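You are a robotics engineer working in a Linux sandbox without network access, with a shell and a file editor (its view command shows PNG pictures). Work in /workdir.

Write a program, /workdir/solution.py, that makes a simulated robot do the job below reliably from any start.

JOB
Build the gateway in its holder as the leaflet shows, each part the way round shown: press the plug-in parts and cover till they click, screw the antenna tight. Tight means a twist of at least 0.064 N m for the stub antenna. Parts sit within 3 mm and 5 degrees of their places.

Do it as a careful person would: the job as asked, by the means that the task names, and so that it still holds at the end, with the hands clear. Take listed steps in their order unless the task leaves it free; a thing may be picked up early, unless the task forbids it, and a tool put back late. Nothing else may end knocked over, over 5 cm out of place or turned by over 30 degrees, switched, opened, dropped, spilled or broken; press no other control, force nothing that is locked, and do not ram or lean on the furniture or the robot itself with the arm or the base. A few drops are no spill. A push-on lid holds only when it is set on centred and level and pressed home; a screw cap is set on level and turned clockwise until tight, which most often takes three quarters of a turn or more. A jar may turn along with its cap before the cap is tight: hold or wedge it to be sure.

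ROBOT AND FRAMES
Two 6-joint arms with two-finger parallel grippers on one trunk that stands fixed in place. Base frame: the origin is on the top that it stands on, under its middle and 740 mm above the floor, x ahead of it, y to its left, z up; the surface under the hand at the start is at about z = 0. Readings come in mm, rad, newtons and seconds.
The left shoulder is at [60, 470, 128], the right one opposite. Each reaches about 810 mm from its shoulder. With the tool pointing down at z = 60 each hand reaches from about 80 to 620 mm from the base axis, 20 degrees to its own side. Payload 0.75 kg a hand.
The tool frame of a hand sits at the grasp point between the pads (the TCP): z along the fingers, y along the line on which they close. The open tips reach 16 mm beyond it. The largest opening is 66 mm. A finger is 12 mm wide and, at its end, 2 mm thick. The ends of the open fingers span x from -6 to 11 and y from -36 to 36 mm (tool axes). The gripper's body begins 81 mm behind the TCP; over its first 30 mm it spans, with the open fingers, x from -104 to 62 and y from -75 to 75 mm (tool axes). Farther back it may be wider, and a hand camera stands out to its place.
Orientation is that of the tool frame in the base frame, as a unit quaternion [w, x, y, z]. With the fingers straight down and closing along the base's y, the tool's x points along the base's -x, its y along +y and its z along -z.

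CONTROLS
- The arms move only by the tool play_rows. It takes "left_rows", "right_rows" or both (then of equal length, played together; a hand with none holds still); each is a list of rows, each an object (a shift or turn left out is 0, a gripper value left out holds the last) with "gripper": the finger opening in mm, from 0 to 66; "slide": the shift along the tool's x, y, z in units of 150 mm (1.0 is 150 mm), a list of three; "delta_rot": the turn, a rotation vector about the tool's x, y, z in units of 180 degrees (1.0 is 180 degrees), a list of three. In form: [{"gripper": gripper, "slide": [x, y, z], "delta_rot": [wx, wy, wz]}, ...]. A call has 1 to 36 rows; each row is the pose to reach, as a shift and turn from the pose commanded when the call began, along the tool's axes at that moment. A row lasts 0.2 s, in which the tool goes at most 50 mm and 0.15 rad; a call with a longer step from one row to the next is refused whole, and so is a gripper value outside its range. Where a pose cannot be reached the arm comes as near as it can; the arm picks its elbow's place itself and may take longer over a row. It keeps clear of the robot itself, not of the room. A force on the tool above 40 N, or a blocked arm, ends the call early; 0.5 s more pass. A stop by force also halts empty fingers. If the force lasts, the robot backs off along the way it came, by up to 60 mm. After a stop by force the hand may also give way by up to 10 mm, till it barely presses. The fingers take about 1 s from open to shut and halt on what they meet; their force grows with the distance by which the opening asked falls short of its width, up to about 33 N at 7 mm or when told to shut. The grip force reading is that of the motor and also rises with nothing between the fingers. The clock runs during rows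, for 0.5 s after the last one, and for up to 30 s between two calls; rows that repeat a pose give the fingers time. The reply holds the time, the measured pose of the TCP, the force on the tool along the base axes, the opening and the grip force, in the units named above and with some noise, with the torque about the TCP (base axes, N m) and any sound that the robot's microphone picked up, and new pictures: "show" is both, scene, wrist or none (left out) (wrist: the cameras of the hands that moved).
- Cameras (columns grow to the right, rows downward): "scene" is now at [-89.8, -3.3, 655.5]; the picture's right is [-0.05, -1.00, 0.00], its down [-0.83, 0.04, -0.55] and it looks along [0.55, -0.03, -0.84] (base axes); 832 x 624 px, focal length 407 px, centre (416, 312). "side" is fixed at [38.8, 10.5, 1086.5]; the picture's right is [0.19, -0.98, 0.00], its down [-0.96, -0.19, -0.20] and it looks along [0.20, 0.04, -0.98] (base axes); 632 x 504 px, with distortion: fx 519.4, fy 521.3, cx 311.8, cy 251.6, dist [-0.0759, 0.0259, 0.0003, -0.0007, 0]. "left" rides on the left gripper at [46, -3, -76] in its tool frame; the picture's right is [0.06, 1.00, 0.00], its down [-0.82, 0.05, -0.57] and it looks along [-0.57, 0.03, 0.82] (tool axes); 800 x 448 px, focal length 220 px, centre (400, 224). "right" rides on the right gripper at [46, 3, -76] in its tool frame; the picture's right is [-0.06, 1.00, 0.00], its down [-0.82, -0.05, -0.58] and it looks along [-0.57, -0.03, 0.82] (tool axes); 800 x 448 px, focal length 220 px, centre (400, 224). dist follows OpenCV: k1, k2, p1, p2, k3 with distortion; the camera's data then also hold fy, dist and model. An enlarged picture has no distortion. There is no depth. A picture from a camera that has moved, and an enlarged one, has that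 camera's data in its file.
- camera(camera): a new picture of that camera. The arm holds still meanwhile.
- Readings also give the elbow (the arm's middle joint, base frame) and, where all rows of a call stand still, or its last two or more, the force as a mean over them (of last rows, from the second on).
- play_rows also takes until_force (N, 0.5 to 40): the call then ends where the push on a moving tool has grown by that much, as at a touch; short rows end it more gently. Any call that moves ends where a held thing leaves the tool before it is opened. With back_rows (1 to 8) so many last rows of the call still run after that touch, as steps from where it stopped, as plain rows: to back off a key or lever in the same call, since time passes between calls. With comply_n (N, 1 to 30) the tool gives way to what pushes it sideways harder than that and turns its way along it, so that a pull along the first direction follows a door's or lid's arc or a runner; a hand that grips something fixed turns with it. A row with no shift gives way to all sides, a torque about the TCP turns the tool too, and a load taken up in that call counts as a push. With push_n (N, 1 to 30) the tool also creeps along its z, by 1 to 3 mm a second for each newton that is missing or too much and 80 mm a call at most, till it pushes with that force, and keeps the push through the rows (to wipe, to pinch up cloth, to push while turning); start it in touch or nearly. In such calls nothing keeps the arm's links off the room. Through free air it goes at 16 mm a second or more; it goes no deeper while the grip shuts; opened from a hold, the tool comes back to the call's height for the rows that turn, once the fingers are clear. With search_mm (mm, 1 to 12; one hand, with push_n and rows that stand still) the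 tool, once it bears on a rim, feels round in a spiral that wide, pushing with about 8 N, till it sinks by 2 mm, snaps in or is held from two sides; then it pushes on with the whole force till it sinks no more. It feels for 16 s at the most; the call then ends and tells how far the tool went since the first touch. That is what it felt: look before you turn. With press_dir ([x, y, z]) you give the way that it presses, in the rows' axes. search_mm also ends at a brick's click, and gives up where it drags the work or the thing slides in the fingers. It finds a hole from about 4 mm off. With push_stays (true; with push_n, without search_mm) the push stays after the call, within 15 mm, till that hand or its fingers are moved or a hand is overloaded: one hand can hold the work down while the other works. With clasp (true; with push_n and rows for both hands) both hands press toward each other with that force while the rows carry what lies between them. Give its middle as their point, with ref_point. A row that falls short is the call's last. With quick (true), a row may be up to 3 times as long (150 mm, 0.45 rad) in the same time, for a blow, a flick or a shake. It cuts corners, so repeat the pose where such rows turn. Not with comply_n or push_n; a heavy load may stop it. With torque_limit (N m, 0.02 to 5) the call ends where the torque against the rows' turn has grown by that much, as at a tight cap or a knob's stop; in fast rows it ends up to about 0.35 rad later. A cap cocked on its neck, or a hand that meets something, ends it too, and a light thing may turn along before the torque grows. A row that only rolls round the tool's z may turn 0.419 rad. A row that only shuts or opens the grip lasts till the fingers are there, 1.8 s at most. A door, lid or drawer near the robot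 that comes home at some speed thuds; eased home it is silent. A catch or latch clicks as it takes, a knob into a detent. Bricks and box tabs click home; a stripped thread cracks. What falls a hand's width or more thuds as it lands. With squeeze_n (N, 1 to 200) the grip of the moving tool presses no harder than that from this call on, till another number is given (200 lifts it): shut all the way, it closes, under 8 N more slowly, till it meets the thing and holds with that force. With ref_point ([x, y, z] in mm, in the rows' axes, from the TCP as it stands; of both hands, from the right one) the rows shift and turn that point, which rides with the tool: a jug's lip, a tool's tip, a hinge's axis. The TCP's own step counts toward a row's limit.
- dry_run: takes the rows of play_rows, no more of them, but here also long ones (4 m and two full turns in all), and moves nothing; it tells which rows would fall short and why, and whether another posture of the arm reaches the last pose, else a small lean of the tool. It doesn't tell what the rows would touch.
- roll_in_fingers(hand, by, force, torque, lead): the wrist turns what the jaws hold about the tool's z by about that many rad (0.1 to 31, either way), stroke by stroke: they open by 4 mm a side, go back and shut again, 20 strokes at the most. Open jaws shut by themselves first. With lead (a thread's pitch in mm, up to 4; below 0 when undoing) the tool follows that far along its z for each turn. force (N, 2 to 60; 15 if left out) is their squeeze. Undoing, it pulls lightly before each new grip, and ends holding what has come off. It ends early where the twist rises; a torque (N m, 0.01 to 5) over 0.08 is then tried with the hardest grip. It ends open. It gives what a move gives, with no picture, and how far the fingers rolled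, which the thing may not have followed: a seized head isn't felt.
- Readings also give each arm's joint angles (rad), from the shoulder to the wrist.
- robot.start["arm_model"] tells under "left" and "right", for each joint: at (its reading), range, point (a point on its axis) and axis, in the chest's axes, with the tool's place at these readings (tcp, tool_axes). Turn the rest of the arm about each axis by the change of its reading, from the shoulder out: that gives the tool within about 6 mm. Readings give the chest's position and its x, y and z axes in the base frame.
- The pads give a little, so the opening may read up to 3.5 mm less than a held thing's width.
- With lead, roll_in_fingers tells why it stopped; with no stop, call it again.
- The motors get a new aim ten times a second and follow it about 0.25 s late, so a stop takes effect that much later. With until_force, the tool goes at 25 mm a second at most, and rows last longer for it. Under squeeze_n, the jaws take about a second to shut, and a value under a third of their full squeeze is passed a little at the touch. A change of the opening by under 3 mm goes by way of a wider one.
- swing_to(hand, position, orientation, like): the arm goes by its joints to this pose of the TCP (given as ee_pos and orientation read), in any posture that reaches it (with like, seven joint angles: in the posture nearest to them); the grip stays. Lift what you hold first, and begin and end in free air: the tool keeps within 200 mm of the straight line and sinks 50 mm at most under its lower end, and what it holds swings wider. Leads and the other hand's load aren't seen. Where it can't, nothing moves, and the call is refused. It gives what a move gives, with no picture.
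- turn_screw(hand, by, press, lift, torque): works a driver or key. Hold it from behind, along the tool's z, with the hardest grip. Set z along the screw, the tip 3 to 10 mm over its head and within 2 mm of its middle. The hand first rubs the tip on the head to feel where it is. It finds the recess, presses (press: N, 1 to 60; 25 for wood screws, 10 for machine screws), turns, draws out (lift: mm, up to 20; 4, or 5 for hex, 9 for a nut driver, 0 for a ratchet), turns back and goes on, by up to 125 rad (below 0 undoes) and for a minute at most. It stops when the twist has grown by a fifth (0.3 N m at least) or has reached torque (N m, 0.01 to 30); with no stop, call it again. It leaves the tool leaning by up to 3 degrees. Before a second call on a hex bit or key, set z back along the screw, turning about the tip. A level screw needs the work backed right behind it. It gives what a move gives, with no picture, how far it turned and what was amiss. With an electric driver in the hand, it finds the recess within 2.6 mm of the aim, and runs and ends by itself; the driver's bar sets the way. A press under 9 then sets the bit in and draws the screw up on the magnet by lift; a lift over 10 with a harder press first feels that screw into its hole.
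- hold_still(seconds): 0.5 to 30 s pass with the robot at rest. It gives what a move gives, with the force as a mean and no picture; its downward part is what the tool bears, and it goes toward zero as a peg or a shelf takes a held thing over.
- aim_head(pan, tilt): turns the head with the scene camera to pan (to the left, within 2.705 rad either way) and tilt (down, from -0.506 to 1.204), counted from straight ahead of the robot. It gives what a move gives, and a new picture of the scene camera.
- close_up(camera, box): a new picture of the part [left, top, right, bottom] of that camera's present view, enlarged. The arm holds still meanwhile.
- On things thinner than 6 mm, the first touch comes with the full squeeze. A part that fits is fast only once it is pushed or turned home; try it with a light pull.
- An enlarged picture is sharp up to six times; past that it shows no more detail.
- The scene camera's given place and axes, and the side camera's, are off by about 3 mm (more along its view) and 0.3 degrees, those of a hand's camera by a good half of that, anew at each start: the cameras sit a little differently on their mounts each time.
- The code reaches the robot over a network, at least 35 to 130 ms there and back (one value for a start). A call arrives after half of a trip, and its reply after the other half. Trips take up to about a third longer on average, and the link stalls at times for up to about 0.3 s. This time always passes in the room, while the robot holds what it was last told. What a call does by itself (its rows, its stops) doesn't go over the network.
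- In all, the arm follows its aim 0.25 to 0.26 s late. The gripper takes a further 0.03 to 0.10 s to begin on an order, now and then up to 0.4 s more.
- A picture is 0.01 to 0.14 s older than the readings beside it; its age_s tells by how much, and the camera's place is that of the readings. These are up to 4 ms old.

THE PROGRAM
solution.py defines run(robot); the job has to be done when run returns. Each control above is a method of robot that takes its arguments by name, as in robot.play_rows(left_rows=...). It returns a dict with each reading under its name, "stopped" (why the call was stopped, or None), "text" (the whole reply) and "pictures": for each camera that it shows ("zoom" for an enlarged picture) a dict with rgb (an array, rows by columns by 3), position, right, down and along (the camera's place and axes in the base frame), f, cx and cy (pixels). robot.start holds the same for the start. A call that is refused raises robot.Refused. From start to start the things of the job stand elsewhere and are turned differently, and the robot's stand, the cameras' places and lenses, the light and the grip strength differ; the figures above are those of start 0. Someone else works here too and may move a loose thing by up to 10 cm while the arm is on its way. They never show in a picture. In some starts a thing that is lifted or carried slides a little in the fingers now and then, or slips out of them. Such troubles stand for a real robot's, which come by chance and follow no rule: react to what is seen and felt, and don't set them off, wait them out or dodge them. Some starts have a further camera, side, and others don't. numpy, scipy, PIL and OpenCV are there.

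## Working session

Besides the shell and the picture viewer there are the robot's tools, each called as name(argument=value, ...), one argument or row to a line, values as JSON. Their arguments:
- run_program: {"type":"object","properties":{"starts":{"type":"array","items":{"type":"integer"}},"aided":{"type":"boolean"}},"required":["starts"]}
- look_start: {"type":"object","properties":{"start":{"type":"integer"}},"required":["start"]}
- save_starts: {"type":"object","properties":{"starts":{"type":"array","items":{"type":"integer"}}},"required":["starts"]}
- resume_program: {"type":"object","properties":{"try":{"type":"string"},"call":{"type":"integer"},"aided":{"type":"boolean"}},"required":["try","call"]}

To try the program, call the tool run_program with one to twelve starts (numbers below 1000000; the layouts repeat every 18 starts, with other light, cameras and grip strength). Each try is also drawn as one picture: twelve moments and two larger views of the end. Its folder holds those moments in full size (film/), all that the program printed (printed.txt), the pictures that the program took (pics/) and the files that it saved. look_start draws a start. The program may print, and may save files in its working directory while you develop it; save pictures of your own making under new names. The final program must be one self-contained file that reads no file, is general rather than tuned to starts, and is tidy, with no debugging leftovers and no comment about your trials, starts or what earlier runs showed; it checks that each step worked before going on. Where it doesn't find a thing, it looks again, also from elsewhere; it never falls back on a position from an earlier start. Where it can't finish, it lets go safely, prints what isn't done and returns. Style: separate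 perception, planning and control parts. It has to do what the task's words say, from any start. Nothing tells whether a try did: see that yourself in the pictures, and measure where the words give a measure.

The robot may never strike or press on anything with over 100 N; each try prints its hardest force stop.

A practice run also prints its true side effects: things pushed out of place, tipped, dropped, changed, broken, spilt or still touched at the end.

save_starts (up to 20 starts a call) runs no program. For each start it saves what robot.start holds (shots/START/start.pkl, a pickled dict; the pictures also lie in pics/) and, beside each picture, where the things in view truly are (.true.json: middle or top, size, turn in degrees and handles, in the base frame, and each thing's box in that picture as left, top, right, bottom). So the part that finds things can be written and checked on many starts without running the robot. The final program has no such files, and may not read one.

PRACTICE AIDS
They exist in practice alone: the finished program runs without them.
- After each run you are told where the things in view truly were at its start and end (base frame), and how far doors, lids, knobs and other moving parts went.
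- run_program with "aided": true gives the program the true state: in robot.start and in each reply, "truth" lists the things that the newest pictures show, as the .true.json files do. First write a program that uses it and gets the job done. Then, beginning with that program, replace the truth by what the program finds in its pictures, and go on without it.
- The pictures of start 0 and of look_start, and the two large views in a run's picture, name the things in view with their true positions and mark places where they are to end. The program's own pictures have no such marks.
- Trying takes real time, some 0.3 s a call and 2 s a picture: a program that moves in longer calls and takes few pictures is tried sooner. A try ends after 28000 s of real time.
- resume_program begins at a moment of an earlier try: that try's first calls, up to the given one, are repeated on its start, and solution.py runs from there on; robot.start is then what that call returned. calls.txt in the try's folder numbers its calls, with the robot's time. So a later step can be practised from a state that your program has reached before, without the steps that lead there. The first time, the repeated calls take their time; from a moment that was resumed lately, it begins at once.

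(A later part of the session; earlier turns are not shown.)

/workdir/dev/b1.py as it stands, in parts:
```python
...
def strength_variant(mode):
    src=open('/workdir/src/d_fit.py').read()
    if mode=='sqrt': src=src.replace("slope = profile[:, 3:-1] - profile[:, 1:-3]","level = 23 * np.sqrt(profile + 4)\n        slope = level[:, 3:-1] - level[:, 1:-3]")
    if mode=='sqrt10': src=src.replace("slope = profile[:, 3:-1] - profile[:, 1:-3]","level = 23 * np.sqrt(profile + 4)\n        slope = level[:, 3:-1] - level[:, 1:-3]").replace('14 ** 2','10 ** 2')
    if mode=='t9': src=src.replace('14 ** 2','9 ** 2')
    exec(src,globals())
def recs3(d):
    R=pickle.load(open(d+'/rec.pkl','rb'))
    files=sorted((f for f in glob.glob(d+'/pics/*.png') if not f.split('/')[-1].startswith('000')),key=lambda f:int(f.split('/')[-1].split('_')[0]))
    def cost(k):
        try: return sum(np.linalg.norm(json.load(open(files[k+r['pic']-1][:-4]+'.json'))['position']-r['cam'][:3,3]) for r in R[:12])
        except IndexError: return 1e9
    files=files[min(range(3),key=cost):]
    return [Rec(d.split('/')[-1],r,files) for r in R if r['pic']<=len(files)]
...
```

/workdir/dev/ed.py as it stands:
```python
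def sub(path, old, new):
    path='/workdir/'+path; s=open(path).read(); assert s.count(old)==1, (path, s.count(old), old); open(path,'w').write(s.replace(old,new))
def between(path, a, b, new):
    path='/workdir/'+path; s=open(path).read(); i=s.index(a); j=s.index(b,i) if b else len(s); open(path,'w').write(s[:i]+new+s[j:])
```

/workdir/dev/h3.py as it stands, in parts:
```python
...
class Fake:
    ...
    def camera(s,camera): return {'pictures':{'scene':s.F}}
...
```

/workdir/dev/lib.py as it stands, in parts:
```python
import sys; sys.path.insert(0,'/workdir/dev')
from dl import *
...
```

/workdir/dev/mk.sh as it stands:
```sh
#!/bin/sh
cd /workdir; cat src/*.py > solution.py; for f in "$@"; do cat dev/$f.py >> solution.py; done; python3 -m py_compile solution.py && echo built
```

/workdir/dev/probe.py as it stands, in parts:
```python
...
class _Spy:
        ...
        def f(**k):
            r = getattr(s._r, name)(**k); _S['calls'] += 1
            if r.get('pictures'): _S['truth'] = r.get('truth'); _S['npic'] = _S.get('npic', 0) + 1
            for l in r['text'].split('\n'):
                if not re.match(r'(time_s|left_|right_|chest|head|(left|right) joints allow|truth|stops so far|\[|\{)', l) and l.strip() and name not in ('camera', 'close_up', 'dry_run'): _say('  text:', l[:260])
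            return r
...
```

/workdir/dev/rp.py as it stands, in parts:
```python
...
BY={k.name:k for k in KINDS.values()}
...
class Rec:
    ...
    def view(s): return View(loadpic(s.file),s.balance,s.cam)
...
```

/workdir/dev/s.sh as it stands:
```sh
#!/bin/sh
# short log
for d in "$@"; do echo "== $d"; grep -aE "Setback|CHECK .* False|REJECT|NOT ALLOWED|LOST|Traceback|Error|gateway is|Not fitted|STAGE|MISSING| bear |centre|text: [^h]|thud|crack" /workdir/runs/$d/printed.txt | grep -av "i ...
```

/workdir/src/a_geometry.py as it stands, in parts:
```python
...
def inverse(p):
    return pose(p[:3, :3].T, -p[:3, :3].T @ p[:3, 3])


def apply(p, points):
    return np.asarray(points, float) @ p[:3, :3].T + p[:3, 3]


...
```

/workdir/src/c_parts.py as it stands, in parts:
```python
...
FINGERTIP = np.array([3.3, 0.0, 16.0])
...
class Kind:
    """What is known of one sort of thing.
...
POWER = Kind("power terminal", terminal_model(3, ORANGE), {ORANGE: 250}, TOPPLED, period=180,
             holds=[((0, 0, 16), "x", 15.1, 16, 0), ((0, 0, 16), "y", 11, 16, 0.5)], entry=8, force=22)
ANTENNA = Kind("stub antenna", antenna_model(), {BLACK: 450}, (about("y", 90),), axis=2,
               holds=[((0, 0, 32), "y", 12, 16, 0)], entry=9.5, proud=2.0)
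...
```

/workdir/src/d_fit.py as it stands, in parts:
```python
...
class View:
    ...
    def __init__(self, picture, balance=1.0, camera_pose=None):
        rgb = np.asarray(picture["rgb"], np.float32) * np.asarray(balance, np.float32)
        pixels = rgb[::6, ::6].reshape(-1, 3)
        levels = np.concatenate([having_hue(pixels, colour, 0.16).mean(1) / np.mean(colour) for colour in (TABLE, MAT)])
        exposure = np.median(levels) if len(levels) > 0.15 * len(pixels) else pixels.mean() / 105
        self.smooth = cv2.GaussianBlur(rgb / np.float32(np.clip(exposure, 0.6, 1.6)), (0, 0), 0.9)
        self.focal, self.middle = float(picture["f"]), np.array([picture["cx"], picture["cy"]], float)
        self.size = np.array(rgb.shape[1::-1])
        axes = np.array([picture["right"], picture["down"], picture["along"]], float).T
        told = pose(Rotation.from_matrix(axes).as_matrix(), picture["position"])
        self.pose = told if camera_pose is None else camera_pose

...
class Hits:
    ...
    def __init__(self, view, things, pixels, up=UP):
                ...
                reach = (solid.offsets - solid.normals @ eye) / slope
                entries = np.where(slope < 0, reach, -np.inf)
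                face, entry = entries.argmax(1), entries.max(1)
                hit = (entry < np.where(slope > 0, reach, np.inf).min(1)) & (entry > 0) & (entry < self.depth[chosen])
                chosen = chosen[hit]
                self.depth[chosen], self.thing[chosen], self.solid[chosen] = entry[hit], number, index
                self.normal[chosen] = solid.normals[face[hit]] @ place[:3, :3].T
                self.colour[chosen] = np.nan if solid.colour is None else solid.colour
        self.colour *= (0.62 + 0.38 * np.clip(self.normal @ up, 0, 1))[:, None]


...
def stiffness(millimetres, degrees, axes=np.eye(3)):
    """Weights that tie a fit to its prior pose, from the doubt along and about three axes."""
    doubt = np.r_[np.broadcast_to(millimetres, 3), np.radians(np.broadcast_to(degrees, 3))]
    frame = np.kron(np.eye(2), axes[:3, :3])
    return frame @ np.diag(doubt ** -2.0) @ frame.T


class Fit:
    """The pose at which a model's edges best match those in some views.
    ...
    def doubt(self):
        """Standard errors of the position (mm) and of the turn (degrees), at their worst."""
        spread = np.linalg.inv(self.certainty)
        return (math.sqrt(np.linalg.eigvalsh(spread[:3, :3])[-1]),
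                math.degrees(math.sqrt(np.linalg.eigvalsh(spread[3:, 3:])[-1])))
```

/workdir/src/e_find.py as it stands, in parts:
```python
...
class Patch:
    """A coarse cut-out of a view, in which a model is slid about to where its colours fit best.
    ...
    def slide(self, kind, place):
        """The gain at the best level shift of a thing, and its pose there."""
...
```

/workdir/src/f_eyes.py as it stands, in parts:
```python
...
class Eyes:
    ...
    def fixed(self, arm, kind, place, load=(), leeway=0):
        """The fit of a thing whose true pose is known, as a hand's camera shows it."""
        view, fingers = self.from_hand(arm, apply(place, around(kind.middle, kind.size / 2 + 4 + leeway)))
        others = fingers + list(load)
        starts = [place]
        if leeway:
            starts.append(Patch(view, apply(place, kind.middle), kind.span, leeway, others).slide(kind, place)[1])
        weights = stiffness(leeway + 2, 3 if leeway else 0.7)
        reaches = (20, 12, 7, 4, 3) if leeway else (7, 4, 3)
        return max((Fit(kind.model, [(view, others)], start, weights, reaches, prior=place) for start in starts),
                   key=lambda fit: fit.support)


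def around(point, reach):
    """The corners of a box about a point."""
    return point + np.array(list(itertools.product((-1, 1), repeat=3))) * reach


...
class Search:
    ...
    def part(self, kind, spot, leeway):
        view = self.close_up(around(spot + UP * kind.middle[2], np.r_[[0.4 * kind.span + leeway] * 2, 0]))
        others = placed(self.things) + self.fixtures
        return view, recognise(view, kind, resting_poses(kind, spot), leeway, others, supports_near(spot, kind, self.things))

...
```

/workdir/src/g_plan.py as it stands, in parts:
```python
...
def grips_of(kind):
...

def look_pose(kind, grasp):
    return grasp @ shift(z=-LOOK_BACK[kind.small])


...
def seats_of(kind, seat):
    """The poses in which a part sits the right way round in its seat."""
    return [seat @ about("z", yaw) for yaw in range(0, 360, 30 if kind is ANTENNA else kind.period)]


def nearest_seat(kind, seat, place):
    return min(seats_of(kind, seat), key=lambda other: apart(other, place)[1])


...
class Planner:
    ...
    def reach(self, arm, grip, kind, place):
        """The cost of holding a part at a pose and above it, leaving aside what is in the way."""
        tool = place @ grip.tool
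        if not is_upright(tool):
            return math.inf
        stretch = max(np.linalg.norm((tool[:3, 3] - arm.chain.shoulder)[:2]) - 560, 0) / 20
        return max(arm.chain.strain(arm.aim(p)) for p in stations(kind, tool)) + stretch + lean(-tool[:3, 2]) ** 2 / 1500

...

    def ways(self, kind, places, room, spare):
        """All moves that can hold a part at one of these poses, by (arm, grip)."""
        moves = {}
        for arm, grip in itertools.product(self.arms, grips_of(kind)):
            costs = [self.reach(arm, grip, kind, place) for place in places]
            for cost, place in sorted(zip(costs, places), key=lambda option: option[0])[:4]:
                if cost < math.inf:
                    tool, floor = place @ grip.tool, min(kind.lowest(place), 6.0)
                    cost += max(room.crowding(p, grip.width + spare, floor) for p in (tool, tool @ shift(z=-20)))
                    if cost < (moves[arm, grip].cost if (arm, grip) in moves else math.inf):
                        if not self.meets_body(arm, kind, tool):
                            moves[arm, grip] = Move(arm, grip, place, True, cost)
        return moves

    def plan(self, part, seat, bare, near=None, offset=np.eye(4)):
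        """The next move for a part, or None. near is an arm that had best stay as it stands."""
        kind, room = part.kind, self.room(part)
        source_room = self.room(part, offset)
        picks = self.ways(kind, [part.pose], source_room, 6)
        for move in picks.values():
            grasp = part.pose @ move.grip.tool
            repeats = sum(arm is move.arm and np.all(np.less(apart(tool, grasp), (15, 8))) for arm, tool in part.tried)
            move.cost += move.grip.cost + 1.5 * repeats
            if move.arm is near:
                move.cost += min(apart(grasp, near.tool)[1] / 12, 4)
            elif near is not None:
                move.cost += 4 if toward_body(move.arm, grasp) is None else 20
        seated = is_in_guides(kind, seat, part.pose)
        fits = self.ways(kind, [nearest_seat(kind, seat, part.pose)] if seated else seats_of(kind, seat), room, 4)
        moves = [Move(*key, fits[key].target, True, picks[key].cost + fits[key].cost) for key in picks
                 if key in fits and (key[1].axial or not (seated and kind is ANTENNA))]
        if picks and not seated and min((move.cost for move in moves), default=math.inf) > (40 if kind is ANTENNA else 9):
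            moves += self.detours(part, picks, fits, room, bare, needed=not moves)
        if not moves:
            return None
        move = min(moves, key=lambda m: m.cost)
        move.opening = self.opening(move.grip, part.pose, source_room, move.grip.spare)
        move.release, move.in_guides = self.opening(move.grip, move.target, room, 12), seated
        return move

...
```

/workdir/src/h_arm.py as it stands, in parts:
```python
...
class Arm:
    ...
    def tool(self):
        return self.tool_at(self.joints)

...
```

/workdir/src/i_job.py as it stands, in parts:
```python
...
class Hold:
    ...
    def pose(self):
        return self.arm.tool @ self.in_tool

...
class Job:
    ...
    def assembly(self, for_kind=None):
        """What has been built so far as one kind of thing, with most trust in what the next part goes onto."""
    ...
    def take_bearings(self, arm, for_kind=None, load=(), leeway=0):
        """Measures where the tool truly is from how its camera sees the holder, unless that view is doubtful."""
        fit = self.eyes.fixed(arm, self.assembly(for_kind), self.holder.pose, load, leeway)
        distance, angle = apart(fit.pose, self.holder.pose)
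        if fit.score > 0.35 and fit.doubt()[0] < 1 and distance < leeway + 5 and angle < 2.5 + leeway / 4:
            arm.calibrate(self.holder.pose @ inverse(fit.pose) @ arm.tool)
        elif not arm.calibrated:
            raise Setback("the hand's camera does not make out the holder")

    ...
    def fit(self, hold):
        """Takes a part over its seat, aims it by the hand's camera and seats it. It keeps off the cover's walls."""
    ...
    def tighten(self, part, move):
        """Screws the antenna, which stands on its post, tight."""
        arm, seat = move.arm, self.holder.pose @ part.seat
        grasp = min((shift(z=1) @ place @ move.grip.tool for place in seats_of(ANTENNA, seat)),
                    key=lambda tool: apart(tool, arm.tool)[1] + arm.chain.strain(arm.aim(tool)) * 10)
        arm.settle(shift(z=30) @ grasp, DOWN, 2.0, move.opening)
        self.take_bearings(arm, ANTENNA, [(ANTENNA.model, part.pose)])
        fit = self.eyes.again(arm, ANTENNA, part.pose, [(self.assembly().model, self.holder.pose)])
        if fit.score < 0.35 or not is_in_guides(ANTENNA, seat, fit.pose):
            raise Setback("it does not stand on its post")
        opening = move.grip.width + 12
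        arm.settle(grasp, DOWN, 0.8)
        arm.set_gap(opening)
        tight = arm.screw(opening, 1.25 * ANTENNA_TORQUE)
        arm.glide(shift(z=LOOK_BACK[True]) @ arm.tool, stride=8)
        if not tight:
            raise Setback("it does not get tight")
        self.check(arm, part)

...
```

View /workdir/view/a.png

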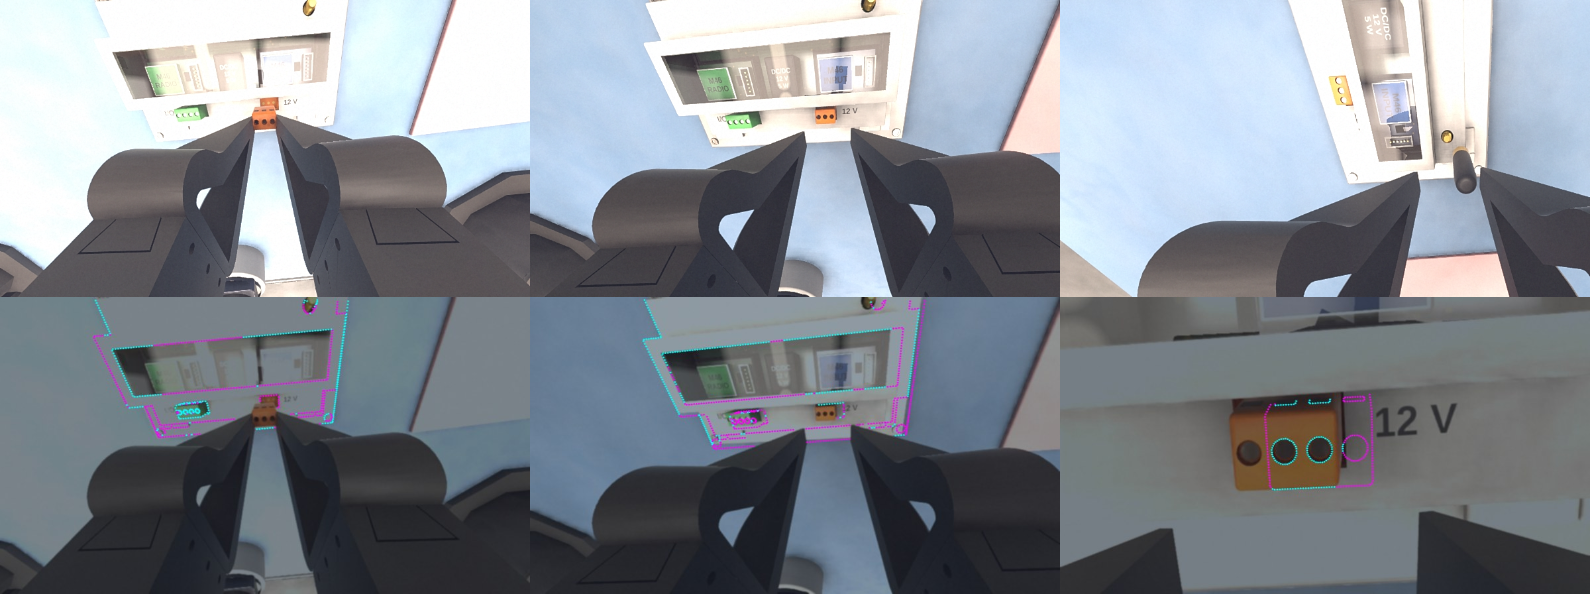

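```bash
cd /workdir; cp -r src /tmp/src_046; cat > dev/h6.py <<'EOF'
from b1 import *
import sys
def fixed(r,view,leeway,mode):
    kind=Kind('g',r.assembly(BY[r.hold[0]] if r.hold else POWER),{}); place=r.holder
    others=r.fingers+([(BY[r.hold[0]].model,r.tool@r.hold[1])] if r.hold else [])
    weights=stiffness(leeway+2,3)
    tries=[(place,(20,12,7,4,3)),(Patch(view,apply(place,kind.middle),kind.span,leeway,others).slide(kind,place)[1],(20,12,7,4,3))]
    if mode: tries.append((place,(7,4,3))); tries.append((tries[1][0],(7,4,3)))
    F=[Fit(kind.model,[(view,others)],s,weights,re,prior=place) for s,re in tries]
    tip=apply(r.tool,FINGERTIP)
    return ' | '.join('%.2f n%.0f %s'%(f.score,f.support,(apply(f.pose@inverse(place),tip)-tip)) for f in F)
R={r.n:r for r in recs3('/workdir/runs/046_start1014')}
for n in sorted(R):
    r=R[n]
    if r.name=='fixed' and n>=58: print(n,fixed(r,r.view,8,1))
EOF
cd dev; python3 h6.py; cd ..; python3 - <<'EOF'
import sys; sys.path.insert(0,'/workdir/dev')
from ed import *
sub('src/d_fit.py','''        self.smooth = cv2.GaussianBlur(rgb / np.float32(np.clip(exposure, 0.6, 1.6)), (0, 0), 0.9)
''','''        exposure = np.float32(np.clip(exposure, 0.6, 1.6))
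        self.smooth, self.brightest = cv2.GaussianBlur(rgb / exposure, (0, 0), 0.9), 255 * balance / exposure
''')
sub('src/d_fit.py','''        self.colour *= (0.62 + 0.38 * np.clip(self.normal @ up, 0, 1))[:, None]
''','''        self.colour = np.minimum(self.colour * (0.62 + 0.38 * np.clip(self.normal @ up, 0, 1))[:, None], view.brightest)
''')
EOF
cd dev; echo; python3 h6.py
```

```text
58 0.27 n136 [-0.3  0.1 -0.6] | 0.27 n136 [-0.3  0.1 -0.6] | 0.27 n136 [-0.3  0.1 -0.6] | 0.14 n72 [-0.4  7.  -0.2]
63 0.47 n113 [-0.5  0.7 -0.7] | 0.47 n113 [-0.5  0.7 -0.7] | 0.47 n113 [-0.5  0.7 -0.9] | 0.47 n113 [-0.5  0.7 -0.9]
65 0.70 n206 [ 0.4  1.5 -0.4] | 0.70 n206 [ 0.4  1.5 -0.4] | 0.70 n205 [ 0.4  1.5 -0.4] | 0.70 n206 [ 0.4  1.5 -0.4]
66 0.45 n134 [ 0.2  6.2 -0.3] | 0.46 n135 [ 0.2  6.2 -0.3] | 0.57 n168 [ 0.  -1.3 -1.3] | 0.57 n168 [ 0.  -1.3 -1.3]
71 0.39 n99 [-1.9 -7.6 -0.1] | 0.39 n99 [-1.9 -7.6 -0.1] | 0.40 n99 [-1.9 -7.6 -0.1] | 0.40 n99 [-1.9 -7.6 -0.1]
73 0.58 n160 [ 0.5 -0.2 -0.5] | 0.58 n160 [ 0.5 -0.2 -0.5] | 0.58 n160 [ 0.5 -0.2 -0.5] | 0.58 n160 [ 0.5 -0.2 -0.5]
75 0.63 n173 [ 0.7 -3.5 -0. ] | 0.63 n173 [ 0.7 -3.5 -0. ] | 0.63 n173 [ 0.7 -3.5 -0.1] | 0.63 n173 [ 0.7 -3.5 -0.1]
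76 0.42 n120 [-0.5 -7.   0.7] | 0.42 n120 [-0.5 -7.   0.7] | 0.58 n162 [-0.6  2.  -1.2] | 0.58 n162 [-0.6  2.  -1.2]
81 0.61 n57 [-1.   8.5 -1.8] | 0.62 n58 [-1.   8.4 -1.9] | 0.59 n55 [-1.1  8.4 -1.8] | 0.59 n55 [-1.1  8.4 -1.8]
83 0.53 n58 [-1.   8.7 -2.7] | 0.54 n59 [-1.   8.7 -2.8] | 0.62 n68 [-1.2  6.3 -3.2] | 0.61 n68 [-1.2  6.2 -3.2]
84 0.40 n146 [-1.7  9.7  0. ] | 0.40 n146 [-1.7  9.7  0. ] | 0.36 n135 [-2.   0.1 -1.5] | 0.39 n145 [-1.7  9.5  0.1]
86 0.61 n186 [ 1.   9.7 -1.5] | 0.61 n186 [ 1.   9.7 -1.5] | 0.61 n186 [ 1.   9.7 -1.5] | 0.61 n186 [ 1.   9.7 -1.5]
87 0.71 n209 [-0.3 -1.  -0.8] | 0.71 n209 [-0.3 -1.  -0.8] | 0.71 n209 [-0.3 -1.  -0.8] | 0.71 n209 [-0.3 -1.  -0.8]
91 0.52 n81 [ 0.2 -0.6 -0.1] | 0.52 n81 [ 0.2 -0.6 -0.1] | 0.52 n81 [ 0.2 -0.6 -0.1] | 0.52 n81 [ 0.2 -0.6 -0.1]
93 0.62 n114 [ 0.3 -0.  -0.2] | 0.62 n114 [ 0.3 -0.  -0.2] | 0.62 n114 [ 0.3 -0.  -0.1] | 0.62 n114 [ 0.3 -0.  -0.1]
94 0.39 n153 [-0.5 -4.4  1. ] | 0.39 n154 [-0.5 -4.4  1.1] | 0.39 n154 [-0.5 -4.4  1.1] | 0.39 n154 [-0.5 -4.4  1.1]
96 0.45 n185 [-0.9  1.  -1.8] | 0.45 n185 [-0.9  1.  -1.8] | 0.46 n190 [-1.   0.9 -1.7] | 0.46 n190 [-1.   0.9 -1.7]

58 0.27 n136 [-0.3  0.1 -0.6] | 0.27 n136 [-0.3  0.1 -0.6] | 0.27 n136 [-0.3  0.1 -0.6] | 0.14 n72 [-0.4  7.  -0.2]
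63 0.65 n118 [-0.3  1.  -1.7] | 0.65 n118 [-0.3  1.  -1.7] | 0.65 n118 [-0.3  1.  -1.7] | 0.65 n118 [-0.3  1.  -1.7]
65 0.80 n227 [ 0.4  0.  -0.8] | 0.80 n227 [ 0.4  0.  -0.8] | 0.80 n227 [ 0.4 -0.  -0.8] | 0.80 n227 [ 0.4 -0.  -0.8]
66 0.54 n143 [ 0.  -9.8 -1.9] | 0.54 n143 [ 0.  -9.8 -1.9] | 0.65 n179 [ 0.1 -1.3 -1.2] | 0.65 n179 [ 0.1 -1.3 -1.2]
71 0.51 n98 [-2.  -6.6 -0.8] | 0.51 n98 [-2.  -6.6 -0.8] | 0.51 n98 [-2.  -6.6 -0.9] | 0.51 n98 [-2.  -6.6 -0.9]
73 0.74 n177 [ 0.6 -0.7 -1.2] | 0.74 n177 [ 0.6 -0.7 -1.2] | 0.74 n177 [ 0.6 -0.7 -1.2] | 0.74 n177 [ 0.6 -0.7 -1.2]
75 0.88 n192 [ 0.7 -1.5 -0.4] | 0.88 n192 [ 0.7 -1.5 -0.4] | 0.88 n192 [ 0.7 -1.5 -0.4] | 0.88 n192 [ 0.7 -1.5 -0.4]
76 0.69 n183 [-0.5  1.8 -1.7] | 0.69 n183 [-0.5  1.8 -1.7] | 0.69 n183 [-0.5  1.8 -1.7] | 0.69 n183 [-0.5  1.8 -1.7]
81 0.60 n56 [-1.2  6.7 -2.6] | 0.60 n56 [-1.2  6.8 -2.5] | 0.62 n59 [-1.2  7.  -2.3] | 0.62 n59 [-1.2  7.  -2.4]
83 0.63 n65 [-1.   6.4 -3.2] | 0.63 n65 [-1.   6.4 -3.2] | 0.49 n53 [-1.   3.7 -3.3] | 0.49 n52 [-1.   4.  -3.3]
84 0.67 n156 [-1.8 10.4 -1.9] | 0.67 n155 [-1.8 10.3 -2. ] | 0.57 n134 [-2.2  2.4 -2.7] | 0.67 n155 [-1.8 10.3 -2. ]
86 0.65 n185 [ 1.1  9.5 -1.8] | 0.65 n185 [ 1.1  9.5 -1.8] | 0.65 n185 [ 1.1  9.5 -1.8] | 0.65 n185 [ 1.1  9.5 -1.8]
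87 0.73 n207 [-0.5 -0.9 -0.8] | 0.73 n207 [-0.5 -0.9 -0.8] | 0.73 n207 [-0.5 -0.9 -0.8] | 0.73 n207 [-0.5 -0.9 -0.8]
91 0.61 n87 [ 0.3 -0.4  0.2] | 0.61 n87 [ 0.3 -0.4  0.2] | 0.61 n87 [ 0.3 -0.4  0.2] | 0.61 n87 [ 0.3 -0.4  0.2]
93 0.73 n106 [ 0.3  0.1 -0.1] | 0.73 n106 [ 0.3  0.1 -0.1] | 0.73 n106 [ 0.3  0.1 -0.1] | 0.73 n106 [ 0.3  0.1 -0.1]
94 0.62 n152 [-0.4  0.2  0.6] | 0.62 n152 [-0.4  0.2  0.6] | 0.63 n153 [-0.4  0.2  0.6] | 0.63 n153 [-0.4  0.2  0.6]
96 0.66 n180 [-0.2  1.7 -1.8] | 0.66 n180 [-0.2  1.7 -1.8] | 0.67 n189 [-1.   1.3 -1.6] | 0.67 n188 [-1.   1.2 -1.6]
```

```bash
cd /workdir; python3 - <<'EOF'
import sys; sys.path.insert(0,'/workdir/dev')
from ed import *
between('src/f_eyes.py','''        starts = [place]
        if leeway:''','''def around(''','''        starts, searches = [place], [(7, 4, 3)]
        if leeway:
            starts.append(Patch(view, apply(place, kind.middle), kind.span, leeway, others).slide(kind, place)[1])
            searches.append((20, 12, 7, 4, 3))
        weights = stiffness(leeway + 2, 3 if leeway else 0.7)
        return max((Fit(kind.model, [(view, others)], start, weights, reaches, prior=place)
                    for start, reaches in itertools.product(starts, searches)), key=lambda fit: fit.support)


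''')
sub('src/i_job.py','fit.doubt()[0] < 1 and','fit.doubt()[0] < 1.5 and')
sub('src/i_job.py','self.take_bearings(arm, ANTENNA, [(ANTENNA.model, part.pose)])','self.take_bearings(arm, ANTENNA, [(ANTENNA.model, part.pose)], leeway=6)')
sub('src/g_plan.py','''    def ways(self, kind, places, room, spare):
        """All moves that can hold a part at one of these poses, by (arm, grip)."""
        moves = {}
        for arm, grip in itertools.product(self.arms, grips_of(kind)):
            costs = [self.reach(arm, grip, kind, place) for place in places]
''','''    def ways(self, kind, places, room, spare, landmark=None):
        """All moves that can hold a part at one of these poses, by (arm, grip), best with a landmark in sight."""
        moves = {}
        for arm, grip in itertools.product(self.arms, grips_of(kind)):
            costs = [self.reach(arm, grip, kind, place) + hiddenness(landmark, place @ grip.tool) for place in places]
''')
sub('src/g_plan.py','''def look_pose(kind, grasp):''','''def hiddenness(point, tool):
    """A cost for a point that lies on the far side of the fingers from the hand's camera."""
    return 0.0 if point is None else max((tool[:3, 3] - point)[:2] @ tool[:2, 0] - 15, 0) / 25


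def look_pose(kind, grasp):''')
sub('src/g_plan.py','''        fits = self.ways(kind, [nearest_seat(kind, seat, part.pose)] if seated else seats_of(kind, seat), room, 4)
''','''        fits = self.ways(kind, [nearest_seat(kind, seat, part.pose)] if seated else seats_of(kind, seat), room, 4,
                         (seat @ inverse(part.seat))[:3, 3])
''')
EOF
sed -n '/def fixed/,/^def around/p' src/f_eyes.py; dev/mk.sh probe
```

```text
    def fixed(self, arm, kind, place, load=(), leeway=0):
        """The fit of a thing whose true pose is known, as a hand's camera shows it."""
        view, fingers = self.from_hand(arm, apply(place, around(kind.middle, kind.size / 2 + 4 + leeway)))
        others = fingers + list(load)
        starts, searches = [place], [(7, 4, 3)]
        if leeway:
            starts.append(Patch(view, apply(place, kind.middle), kind.span, leeway, others).slide(kind, place)[1])
            searches.append((20, 12, 7, 4, 3))
        weights = stiffness(leeway + 2, 3 if leeway else 0.7)
        return max((Fit(kind.model, [(view, others)], start, weights, reaches, prior=place)
                    for start, reaches in itertools.product(starts, searches)), key=lambda fit: fit.support)


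def around(point, reach):
built
```

run_program(
  starts=[1017,1018,1020],
  aided=true,
)

```text
start 1017: the program ran to its end; ended at 681 s after 598 calls; force stops 0; side effects: none; picture: runs/047_start1017/film.png
truly, at the start (base frame, mm): main board middle [132.0, 147.0, 16.0], turned -70.0 degrees; radio module middle [460.0, -155.0, 11.0], turned 15.0 degrees; input module middle [512.0, -268.0, 7.0], turned 39.0 degrees; relay middle [390.0, -225.0, 15.0], turned -150.0 degrees; relay middle [431.0, 179.0, 8.0], turned 75.0 degrees; backup cell middle [475.0, 26.0, 7.0], turned 94.0 degrees; gateway cover middle [408.0, 305.0, 19.0], turned -92.0 degrees; signal terminal middle [321.0, -263.0, 19.0], turned -92.0 degrees; power terminal middle [439.0, -12.0, 13.0], turned -49.0 degrees; stub antenna middle [404.0, -314.0, 35.0], turned -93.0 degrees; gateway housing middle [329.0, 50.0, 16.0], turned -90.0 degrees; kitting mat middle [334.0, -235.0, 8.0], turned -93.0 degrees; gateway leaflet middle [664.0, -3.0, 133.0], turned -99.0 degrees
truly, at the end (base frame, mm): main board middle [330.0, 50.0, 33.0], turned -90.0 degrees; radio module middle [327.0, 97.0, 27.0], turned -90.0 degrees; input module middle [327.0, 3.0, 27.0], turned -90.0 degrees; relay middle [359.0, 22.0, 28.0], turned 90.0 degrees; relay middle [359.0, 58.0, 28.0], turned 90.0 degrees; backup cell middle [360.0, 95.0, 27.0], turned -90.0 degrees; gateway cover middle [330.0, 50.0, 35.0], turned -90.0 degrees; signal terminal middle [300.0, 90.0, 33.0], turned 90.0 degrees; power terminal middle [299.0, 20.0, 33.0], turned -90.0 degrees; stub antenna middle [362.0, -11.0, 70.0], turned 44.0 degrees; kitting mat middle [334.0, -235.0, 8.0], turned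 -93.0 degrees
.2] gap 14.2 TRUE-est [0.4 -0.7 -0.3] yaw -90.0 tilt 0 foot 33.0
484.5  fixed o077 0.79 n219 [0.3 0.4 0.3][0.1 0.3 0.2] doubt [0.20 0.30]
491.0  settle x4 [-0.6 -0.1 0.5][0.1 -0.3 -0.0]
496.2   text: heard: snap
497.4  descend [0.1 0.3 0.4][-0.2 0.0 -0.1] aim -2.0 F [-1.3 -0.8 6.1] click
501.6  fixed o078 0.80 n222 [-0.4 -0.2 -0.5][-0.4 -0.1 -0.4] doubt [0.26 0.32]
501.6  again o079 0.85 [-0.5 -1.1 0.3][-0.2 -1.3 -0.2] TRUE-est [0.8 1.0 0.3] yaw -90.0 tilt 0 foot 20.0
501.6 CHECK power terminal True TRUE-est [-0.0 0.0 0.5] yaw -90.0 tilt 0 foot 20.0
501.6 STATE 482
501.6 plan stub antenna [410 -318 3] right w12 open28 tilt0 seat cost 1.2 1.2s
508.4  lying o080 [-2.4 1.3 0.0] turn 7 lean 0.5 low 3.0
508.4 plan stub antenna [408 -317 3] right w12 open28 tilt0 seat cost 1.8 1.2s
513.3  settle x2 [1.1 1.2 0.6][0.1 -0.1 0.2]
513.3  again o081 0.90 [-0.4 0.0 2.5][0.1 -0.5 -3.7] 
516.6  settle x2 [-0.1 -0.3 0.4][-0.1 0.1 0.2]
520.7  gripped off by [-0.4 0.0 0.5] gap 11.2
527.6  held o082 0.85 [-0.1 -0.1 1.0][0.1 0.3 0.8] gap 11.2 TRUE-est [-0.9 3.1 1.9] yaw -144.0 tilt 1 foot 77.0
527.6  fixed o083 0.72 n130 [-0.3 -1.2 -2.2][-0.5 -0.4 0.4] doubt [0.97 0.87]
533.6  settle x2 [-0.7 -1.1 -0.6][-0.2 0.2 0.1]
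533.6  held o084 0.83 [-0.1 0.0 0.8][-0.0 0.5 0.6] gap 11.2 TRUE-est [-1.4 1.5 0.4] yaw -143.0 tilt 2 foot 53.0
533.6  fixed o085 0.80 n229 [0.1 -0.5 1.0][0.5 -0.2 -0.3] doubt [0.42 0.39]
537.2  settle x2 [0.2 0.1 -1.2][-0.2 0.2 -0.1]
542.4  descend [0.8 0.1 -1.0][-0.0 -0.0 -0.1] aim -2.0 F [4.2 7.0 3.4] -
543.4  bear 4 r0.0 [0.7 -0.3 1.0][0.1 -0.1 -0.1] F [-1.4 -3.4 1.4] -
550.9  settle x1 [-0.3 0.3 1.5][0.2 -0.1 -0.1]
550.9  fixed o086 0.60 n191 [-0.5 2.1 0.5][-0.7 0.0 0.3] doubt [0.52 0.56]
550.9  again o087 0.84 [0.1 -0.2 0.5][1.3 0.6 -1.0] TRUE-est [-1.3 1.5 1.2] yaw -175.0 tilt 0 foot 43.0
564.3  settle x8 [0.8 -1.0 0.6][0.0 0.1 -0.1]
575.6  twist 0.078 F [-4.9 -7.0 -2.8] squeeze 0.1 gap 24.3
589.5  twist 0.093 F [0.1 -1.6 -0.5] squeeze 22.4 gap 11.3
609.2  twist 0.102 F [-3.3 -5.3 0.3] squeeze 22.5 gap 11.3
628.7  twist 0.098 F [-5.3 -8.2 0.7] squeeze 22.0 gap 11.2
648.6  twist 0.110 F [1.3 1.5 0.6] squeeze 21.9 gap 11.2
668.5  twist 0.187 F [-4.1 -7.0 0.3] squeeze 22.5 gap 11.3
673.5  fixed o088 0.61 n203 [0.1 -0.2 -0.4][0.2 -0.1 -0.1] doubt [0.50 0.50]
673.5  again o089 0.86 [0.4 -0.6 -0.6][1.2 0.3 -1.8] TRUE-est [-0.6 1.1 1.1] yaw 44.0 tilt 0 foot 41.0
673.5 CHECK stub antenna True TRUE-est [0.0 -0.0 0.5] yaw 44.0 tilt 0 foot 41.0
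The gateway is built.

start 1018: the program ran to its end; ended at 830 s after 850 calls; force stops 0; side effects: none; picture: runs/047_start1018/film.png
truly, at the start (base frame, mm): main board middle [194.0, 277.0, 16.0], turned -161.0 degrees; radio module middle [609.0, -303.0, 7.0], turned 33.0 degrees; input module middle [356.0, -283.0, 13.0], turned -101.0 degrees; relay middle [226.0, -373.0, 8.0], turned 59.0 degrees; relay middle [424.0, 16.0, 8.0], turned 0.0 degrees; backup cell middle [509.0, -44.0, 7.0], turned 22.0 degrees; gateway cover middle [412.0, 298.0, 19.0], turned 70.0 degrees; signal terminal middle [162.0, -4.0, 13.0], turned 44.0 degrees; power terminal middle [325.0, -70.0, 8.0], turned 105.0 degrees; stub antenna middle [415.0, -295.0, 35.0], turned -90.0 degrees; kitting mat middle [340.0, -220.0, 8.0], turned -90.0 degrees; gateway housing middle [329.0, 50.0, 16.0], turned -90.0 degrees; gateway leaflet middle [663.0, 34.0, 133.0], turned -91.0 degrees
truly, at the end (base frame, mm): main board middle [330.0, 50.0, 33.0], turned -91.0 degrees; radio module middle [327.0, 97.0, 27.0], turned -91.0 degrees; input module middle [326.0, 3.0, 27.0], turned -91.0 degrees; relay middle [359.0, 57.0, 28.0], turned -90.0 degrees; relay middle [359.0, 21.0, 28.0], turned 90.0 degrees; backup cell middle [359.0, 95.0, 28.0], turned -91.0 degrees; gateway cover middle [330.0, 50.0, 35.0], turned -90.0 degrees; signal terminal middle [299.0, 90.0, 33.0], turned -90.0 degrees; power terminal middle [299.0, 20.0, 33.0], turned -91.0 degrees; stub antenna middle [361.0, -12.0, 70.0], turned 115.0 degrees; kitting mat middle [340.0, -220.0, 8.0], turned -90.0 degrees
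 -0.0] gap 14.1 TRUE-est [-0.5 -0.8 -1.1] yaw -90.0 tilt 1 foot 29.0
637.0  fixed o083 0.83 n228 [0.3 0.9 0.7][-0.3 -0.0 0.1] doubt [0.20 0.24]
642.1  settle x3 [-0.5 0.3 0.3][-0.1 0.0 0.0]
647.6   text: heard: snap
648.9  descend [-0.0 1.0 0.3][-0.2 -0.3 0.2] aim -2.0 F [-0.1 3.4 7.4] click
653.1  fixed o084 0.71 n207 [0.3 -0.5 -0.2][-0.4 0.0 0.1] doubt [0.29 0.35]
653.1  again o085 0.85 [0.4 -0.3 1.4][-0.1 -0.6 0.0] TRUE-est [-0.3 0.3 -0.8] yaw -90.0 tilt 0 foot 20.0
653.1 CHECK power terminal True TRUE-est [0.0 0.0 0.5] yaw -90.0 tilt 0 foot 20.0
653.1 STATE 738
653.1 plan stub antenna [416 -297 3] right w12 open28 tilt0 seat cost 0.8 1.2s
660.8  lying o086 [-3.1 0.7 -3.5] turn 179 lean 0.2 low -0.8
660.8 plan stub antenna [413 -296 -1] right w12 open28 tilt0 seat cost 1.0 1.2s
666.2  settle x2 [-0.5 0.1 0.7][0.1 -0.4 -0.3]
666.2  again o087 0.90 [1.0 1.0 3.7][-0.6 0.3 2.7] 
668.5  settle x1 [-0.2 0.4 1.3][0.1 -0.1 -0.1]
672.8  gripped off by [0.1 0.0 -1.5] gap 11.1
679.2  held o088 0.77 [0.5 0.2 0.6][-0.7 0.8 -0.4] gap 11.1 TRUE-est [2.8 1.5 1.0] yaw -64.0 tilt 1 foot 75.0
679.2  fixed o089 0.63 n149 [-2.8 1.2 -0.8][-2.0 -0.1 0.2] doubt [0.94 1.00]
683.8  settle x1 [1.0 -0.4 -1.9][-0.3 0.2 0.4]
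683.8  held o090 0.69 [-0.1 -0.1 0.8][0.2 0.6 -0.2] gap 11.1 TRUE-est [-0.9 1.9 1.6] yaw -64.0 tilt 2 foot 53.0
683.8  fixed o091 0.69 n198 [0.8 0.1 -0.3][0.1 -0.1 0.0] doubt [0.53 0.52]
693.1  settle x6 [-0.4 0.0 -0.5][-0.0 0.2 0.2]
698.6  descend [0.5 -1.4 -1.2][-0.2 -0.1 0.1] aim -2.0 F [6.7 10.0 7.2] -
699.7  bear 4 r0.0 [0.6 -1.6 0.8][-0.2 -0.1 0.1] F [0.1 -0.8 6.8] -
706.2  settle x1 [-0.4 -1.0 0.6][0.3 0.1 0.0]
706.2  fixed o092 0.62 n190 [-0.1 0.5 0.6][-0.2 -0.3 -0.1] doubt [0.64 0.69]
706.2  again o093 0.85 [0.2 1.2 0.7][1.7 0.4 2.2] TRUE-est [-0.9 2.0 1.1] yaw -69.0 tilt 0 foot 43.0
711.1  settle x2 [-0.5 -0.1 -1.5][0.1 0.0 0.1]
722.3  twist 0.103 F [4.5 3.9 0.4] squeeze 0.1 gap 24.1
736.4  twist 0.099 F [-4.0 -6.4 0.7] squeeze 33.2 gap 11.1
756.5  twist 0.117 F [5.7 8.7 1.7] squeeze 33.2 gap 11.1
776.6  twist 0.109 F [-6.8 -10.4 0.5] squeeze 33.0 gap 11.1
796.5  twist 0.109 F [3.1 4.9 1.4] squeeze 32.9 gap 11.1
817.1  twist 0.224 F [-2.1 -4.4 -0.1] squeeze 32.9 gap 11.1
822.2  fixed o094 0.60 n227 [-0.7 -0.7 -0.6][0.2 -0.0 -0.3] doubt [0.44 0.49]
822.2  again o095 0.85 [0.1 -1.1 -0.7][1.1 0.2 -0.4] TRUE-est [-1.2 0.6 1.2] yaw 115.0 tilt 0 foot 41.0
822.2 CHECK stub antenna True TRUE-est [-1.0 -1.0 0.5] yaw 115.0 tilt 0 foot 41.0
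The gateway is built.

start 1020: the program ran to its end; ended at 646 s after 527 calls; force stops 0; side effects: none; picture: runs/047_start1020/film.png
truly, at the start (base frame, mm): main board middle [74.0, 167.0, 16.0], turned 135.0 degrees; radio module middle [214.0, -111.0, 13.0], turned 107.0 degrees; input module middle [43.0, -287.0, 7.0], turned 56.0 degrees; relay middle [313.0, -384.0, 8.0], turned -90.0 degrees; relay middle [420.0, 22.0, 8.0], turned -100.0 degrees; backup cell middle [434.0, 140.0, 7.0], turned -40.0 degrees; gateway cover middle [359.0, 322.0, 19.0], turned 98.0 degrees; signal terminal middle [330.0, -199.0, 19.0], turned 171.0 degrees; power terminal middle [458.0, -97.0, 13.0], turned -118.0 degrees; stub antenna middle [365.0, -295.0, 35.0], turned -90.0 degrees; gateway housing middle [279.0, 50.0, 16.0], turned -90.0 degrees; kitting mat middle [290.0, -220.0, 8.0], turned -90.0 degrees; gateway leaflet middle [606.0, 161.0, 133.0], turned -81.0 degrees
truly, at the end (base frame, mm): main board middle [280.0, 50.0, 33.0], turned -91.0 degrees; radio module middle [277.0, 97.0, 27.0], turned -91.0 degrees; input module middle [276.0, 3.0, 27.0], turned -91.0 degrees; relay middle [309.0, 57.0, 28.0], turned 89.0 degrees; relay middle [309.0, 21.0, 28.0], turned 89.0 degrees; backup cell middle [310.0, 95.0, 28.0], turned -91.0 degrees; gateway cover middle [280.0, 50.0, 35.0], turned -90.0 degrees; signal terminal middle [249.0, 90.0, 33.0], turned -91.0 degrees; power terminal middle [249.0, 20.0, 33.0], turned -91.0 degrees; stub antenna middle [311.0, -12.0, 70.0], turned 41.0 degrees; kitting mat middle [290.0, -220.0, 8.0], turned -90.0 degrees
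0.3] gap 14.2 TRUE-est [-0.4 0.4 -1.3] yaw -90.0 tilt 0 foot 32.0
461.0  fixed o072 0.81 n225 [-0.1 -0.5 0.8][0.1 -0.1 -0.1] doubt [0.20 0.25]
463.4  settle x1 [0.4 0.5 0.3][0.1 0.2 0.0]
468.8   text: heard: snap
470.0  descend [0.3 0.3 -0.1][0.0 -0.2 0.2] aim -2.0 F [0.0 -2.3 4.6] click
474.2  fixed o073 0.78 n237 [0.3 0.2 -1.4][-0.1 -0.0 0.0] doubt [0.23 0.30]
474.2  again o074 0.91 [0.2 -0.9 1.8][0.1 -0.1 -0.0] TRUE-est [-1.1 -0.1 -1.3] yaw -90.0 tilt 0 foot 20.0
474.2 CHECK power terminal True TRUE-est [-1.0 -1.0 0.5] yaw -90.0 tilt 0 foot 20.0
474.2 STATE 418
474.2 plan stub antenna [371 -306 4] right w12 open28 tilt0 seat cost 0.0 1.4s
481.6  lying o075 [-2.3 5.2 1.7] turn 4 lean 0.1 low 5.3
481.6 plan stub antenna [369 -301 5] right w12 open28 tilt0 seat cost 0.4 1.3s
485.4  settle x1 [2.0 -0.5 1.9][-0.1 -0.2 0.1]
485.4  again o076 0.91 [-0.1 0.0 1.3][0.0 -0.2 -2.4] 
487.4  settle x1 [0.4 -0.2 0.5][0.1 -0.1 -0.2]
491.2  gripped off by [-0.2 0.0 0.8] gap 11.2
497.9  held o077 0.69 [0.3 0.5 -0.8][-1.0 -0.3 -0.3] gap 11.2 TRUE-est [0.5 0.8 -1.7] yaw -138.0 tilt 1 foot 76.0
497.9  fixed o078 0.69 n125 [-1.4 -0.5 0.2][-1.0 -0.1 0.0] doubt [0.93 0.83]
503.9  settle x2 [-0.3 -0.7 -1.4][-0.4 0.3 0.0]
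503.9  held o079 0.78 [-0.4 -0.1 1.4][0.3 0.3 0.1] gap 11.2 TRUE-est [-1.9 0.3 -0.2] yaw -138.0 tilt 2 foot 51.0
503.9  fixed o080 0.77 n173 [1.2 0.8 -0.2][0.2 -0.2 0.0] doubt [0.55 0.49]
509.0  settle x3 [0.2 0.1 -0.5][-0.2 0.2 0.1]
514.6  descend [0.4 -0.2 0.5][-0.1 -0.1 0.1] aim -2.0 F [3.6 6.9 10.1] -
515.6  bear 4 r0.0 [0.6 -0.0 2.5][0.0 -0.1 0.1] F [4.1 5.9 13.2] -
524.3  settle x2 [-0.6 -1.1 -0.3][-0.2 0.1 -0.1]
524.3  fixed o081 0.65 n209 [-0.4 1.4 1.5][-0.1 -0.1 0.2] doubt [0.51 0.54]
524.3  again o082 0.82 [0.5 0.3 0.2][1.4 0.4 2.0] TRUE-est [-0.8 0.5 -0.1] yaw -163.0 tilt 0 foot 43.0
527.7  settle x1 [-0.0 -0.6 -0.5][0.0 -0.2 0.0]
539.0  twist 0.077 F [-1.8 -3.2 -1.5] squeeze 0.0 gap 24.2
553.0  twist 0.105 F [4.2 8.0 2.5] squeeze 25.8 gap 11.2
573.5  twist 0.105 F [2.0 2.3 0.4] squeeze 25.6 gap 11.2
593.4  twist 0.088 F [1.1 2.1 -0.1] squeeze 26.3 gap 11.2
613.3  twist 0.077 F [2.2 2.7 -0.2] squeeze 26.2 gap 11.0
633.3  twist 0.192 F [-1.0 -1.3 0.6] squeeze 25.7 gap 11.0
638.1  fixed o083 0.67 n164 [-0.0 -0.3 -1.2][0.1 0.1 -0.3] doubt [0.67 0.60]
638.1  again o084 0.85 [0.1 -0.8 -0.3][1.0 0.4 -0.3] TRUE-est [-1.2 0.3 0.9] yaw 41.0 tilt 0 foot 41.0
638.1 CHECK stub antenna True TRUE-est [-1.0 -1.0 0.5] yaw 41.0 tilt 0 foot 41.0
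The gateway is built.
```

```bash
cd /workdir; dev/s.sh 047_start1017 047_start1018 047_start1020 | grep -v "bear \(6\|10\|14\) r0.0"; dev/mk.sh; python3 -c "import ast;ast.parse(open('solution.py').read())"; wc solution.py; awk 'length>120' solution.py
```

```text
== 047_start1017
106.9 plan radio module [464 -157 3] right w22 open28 tilt10 STAGE[210 -35 0] cost 6.2 1.6s
118.2 plan radio module [462 -155 3] right w22 open28 tilt10 STAGE[210 -35 0] cost 6.3 1.6s
209.5  lying o030 LOST
Setback with the relay: it is not where it was
543.4  bear 4 r0.0 [0.7 -0.3 1.0][0.1 -0.1 -0.1] F [-1.4 -3.4 1.4] -
The gateway is built.
0.078 0.093 0.102 0.098 0.110 0.187 
== 047_start1018
119.4 plan radio module [609 -304 -1] right w22 open28 tilt10 STAGE[175 70 0] cost 6.8 1.3s
128.2  lying o019 LOST
Setback with the radio module: it is not where it was
135.9 plan radio module [664 -238 -1] right w22 open28 tilt30 STAGE[175 70 0] cost 13.2 1.4s
157.4 plan radio module [665 -227 -6] right w22 open28 tilt30 STAGE[175 70 0] cost 13.3 1.4s
346.9 plan backup cell [504 -44 3] right w14 open30 tilt30 STAGE[210 35 -0] cost 12.3 1.6s
363.8 plan backup cell [510 -44 -1] right w14 open30 tilt20 STAGE[210 35 -0] cost 12.7 1.5s
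450.0  centre x3 [-0.4 0.1 3.5][0.3 0.3 0.4] F [-5.6 9.7 -1.0] -
563.9 plan power terminal [321 -57 8] right w11 open27 tilt40 STAGE[70 -245 0] cost 12.2 1.6s
577.0 plan power terminal [321 -57 7] right w11 open27 tilt40 STAGE[70 -245 0] cost 12.8 1.5s
699.7  bear 4 r0.0 [0.6 -1.6 0.8][-0.2 -0.1 0.1] F [0.1 -0.8 6.8] -
The gateway is built.
0.103 0.099 0.117 0.109 0.109 0.224 
== 047_start1020
137.2  centre x6 [-0.1 0.9 3.8][-0.2 0.1 0.0] F [-0.4 0.4 1.9] -
141.6  bear 4 r1.5 [-1.2 0.1 3.1][-0.2 0.1 -0.1] F [0.2 -1.2 7.2] -
515.6  bear 4 r0.0 [0.6 -0.0 2.5][0.0 -0.1 0.1] F [4.1 5.9 13.2] -
The gateway is built.
0.077 0.105 0.105 0.088 0.077 0.192 
built
  2133  12844 109191 solution.py
            alike = np.min([np.sum((self.tones - tones(colours * shade)) ** 2, axis=-1) for shade in TOP_SHADES], axis=0)
    mirrored = pose((np.eye(3) - 2 * np.outer(sight, sight)) @ place[:3, :3] * (1, 1, -1), middle) @ shift(*-kind.middle)
    return max((Fit(kind.model, [(view, others)], start, weights, (14, 8, 5, 3), prior, spacing=4.0) for start in starts),
        view = self.whole(arm.side, camera_pose) if points is None else self.close_up(arm.side, points, camera_pose, most)
        return view, recognise(view, kind, resting_poses(kind, spot), leeway, others, supports_near(spot, kind, self.things))
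        shoulder = math.atan2(out, z) - math.atan2(self.fore * math.sin(elbow), self.upper + self.fore * math.cos(elbow))
        return np.array([difference(self.tool_at(joints + step) @ shift(*point), here) for step in np.eye(6) * 1e-4]).T * 1e4
        return max(arm.chain.strain(arm.aim(p)) for p in stations(kind, tool)) + stretch + lean(-tool[:3, 2]) ** 2 / 1500
        if picks and not seated and min((move.cost for move in moves), default=math.inf) > (40 if kind is ANTENNA else 9):
        """Joints that lift the tool to a height and bring it to a range of distances from the shoulder, within reach."""
            self.note(self.robot.play_rows(**{self.side + "_rows": steps}, **({"quick": True} if quick else {}), **options))
```

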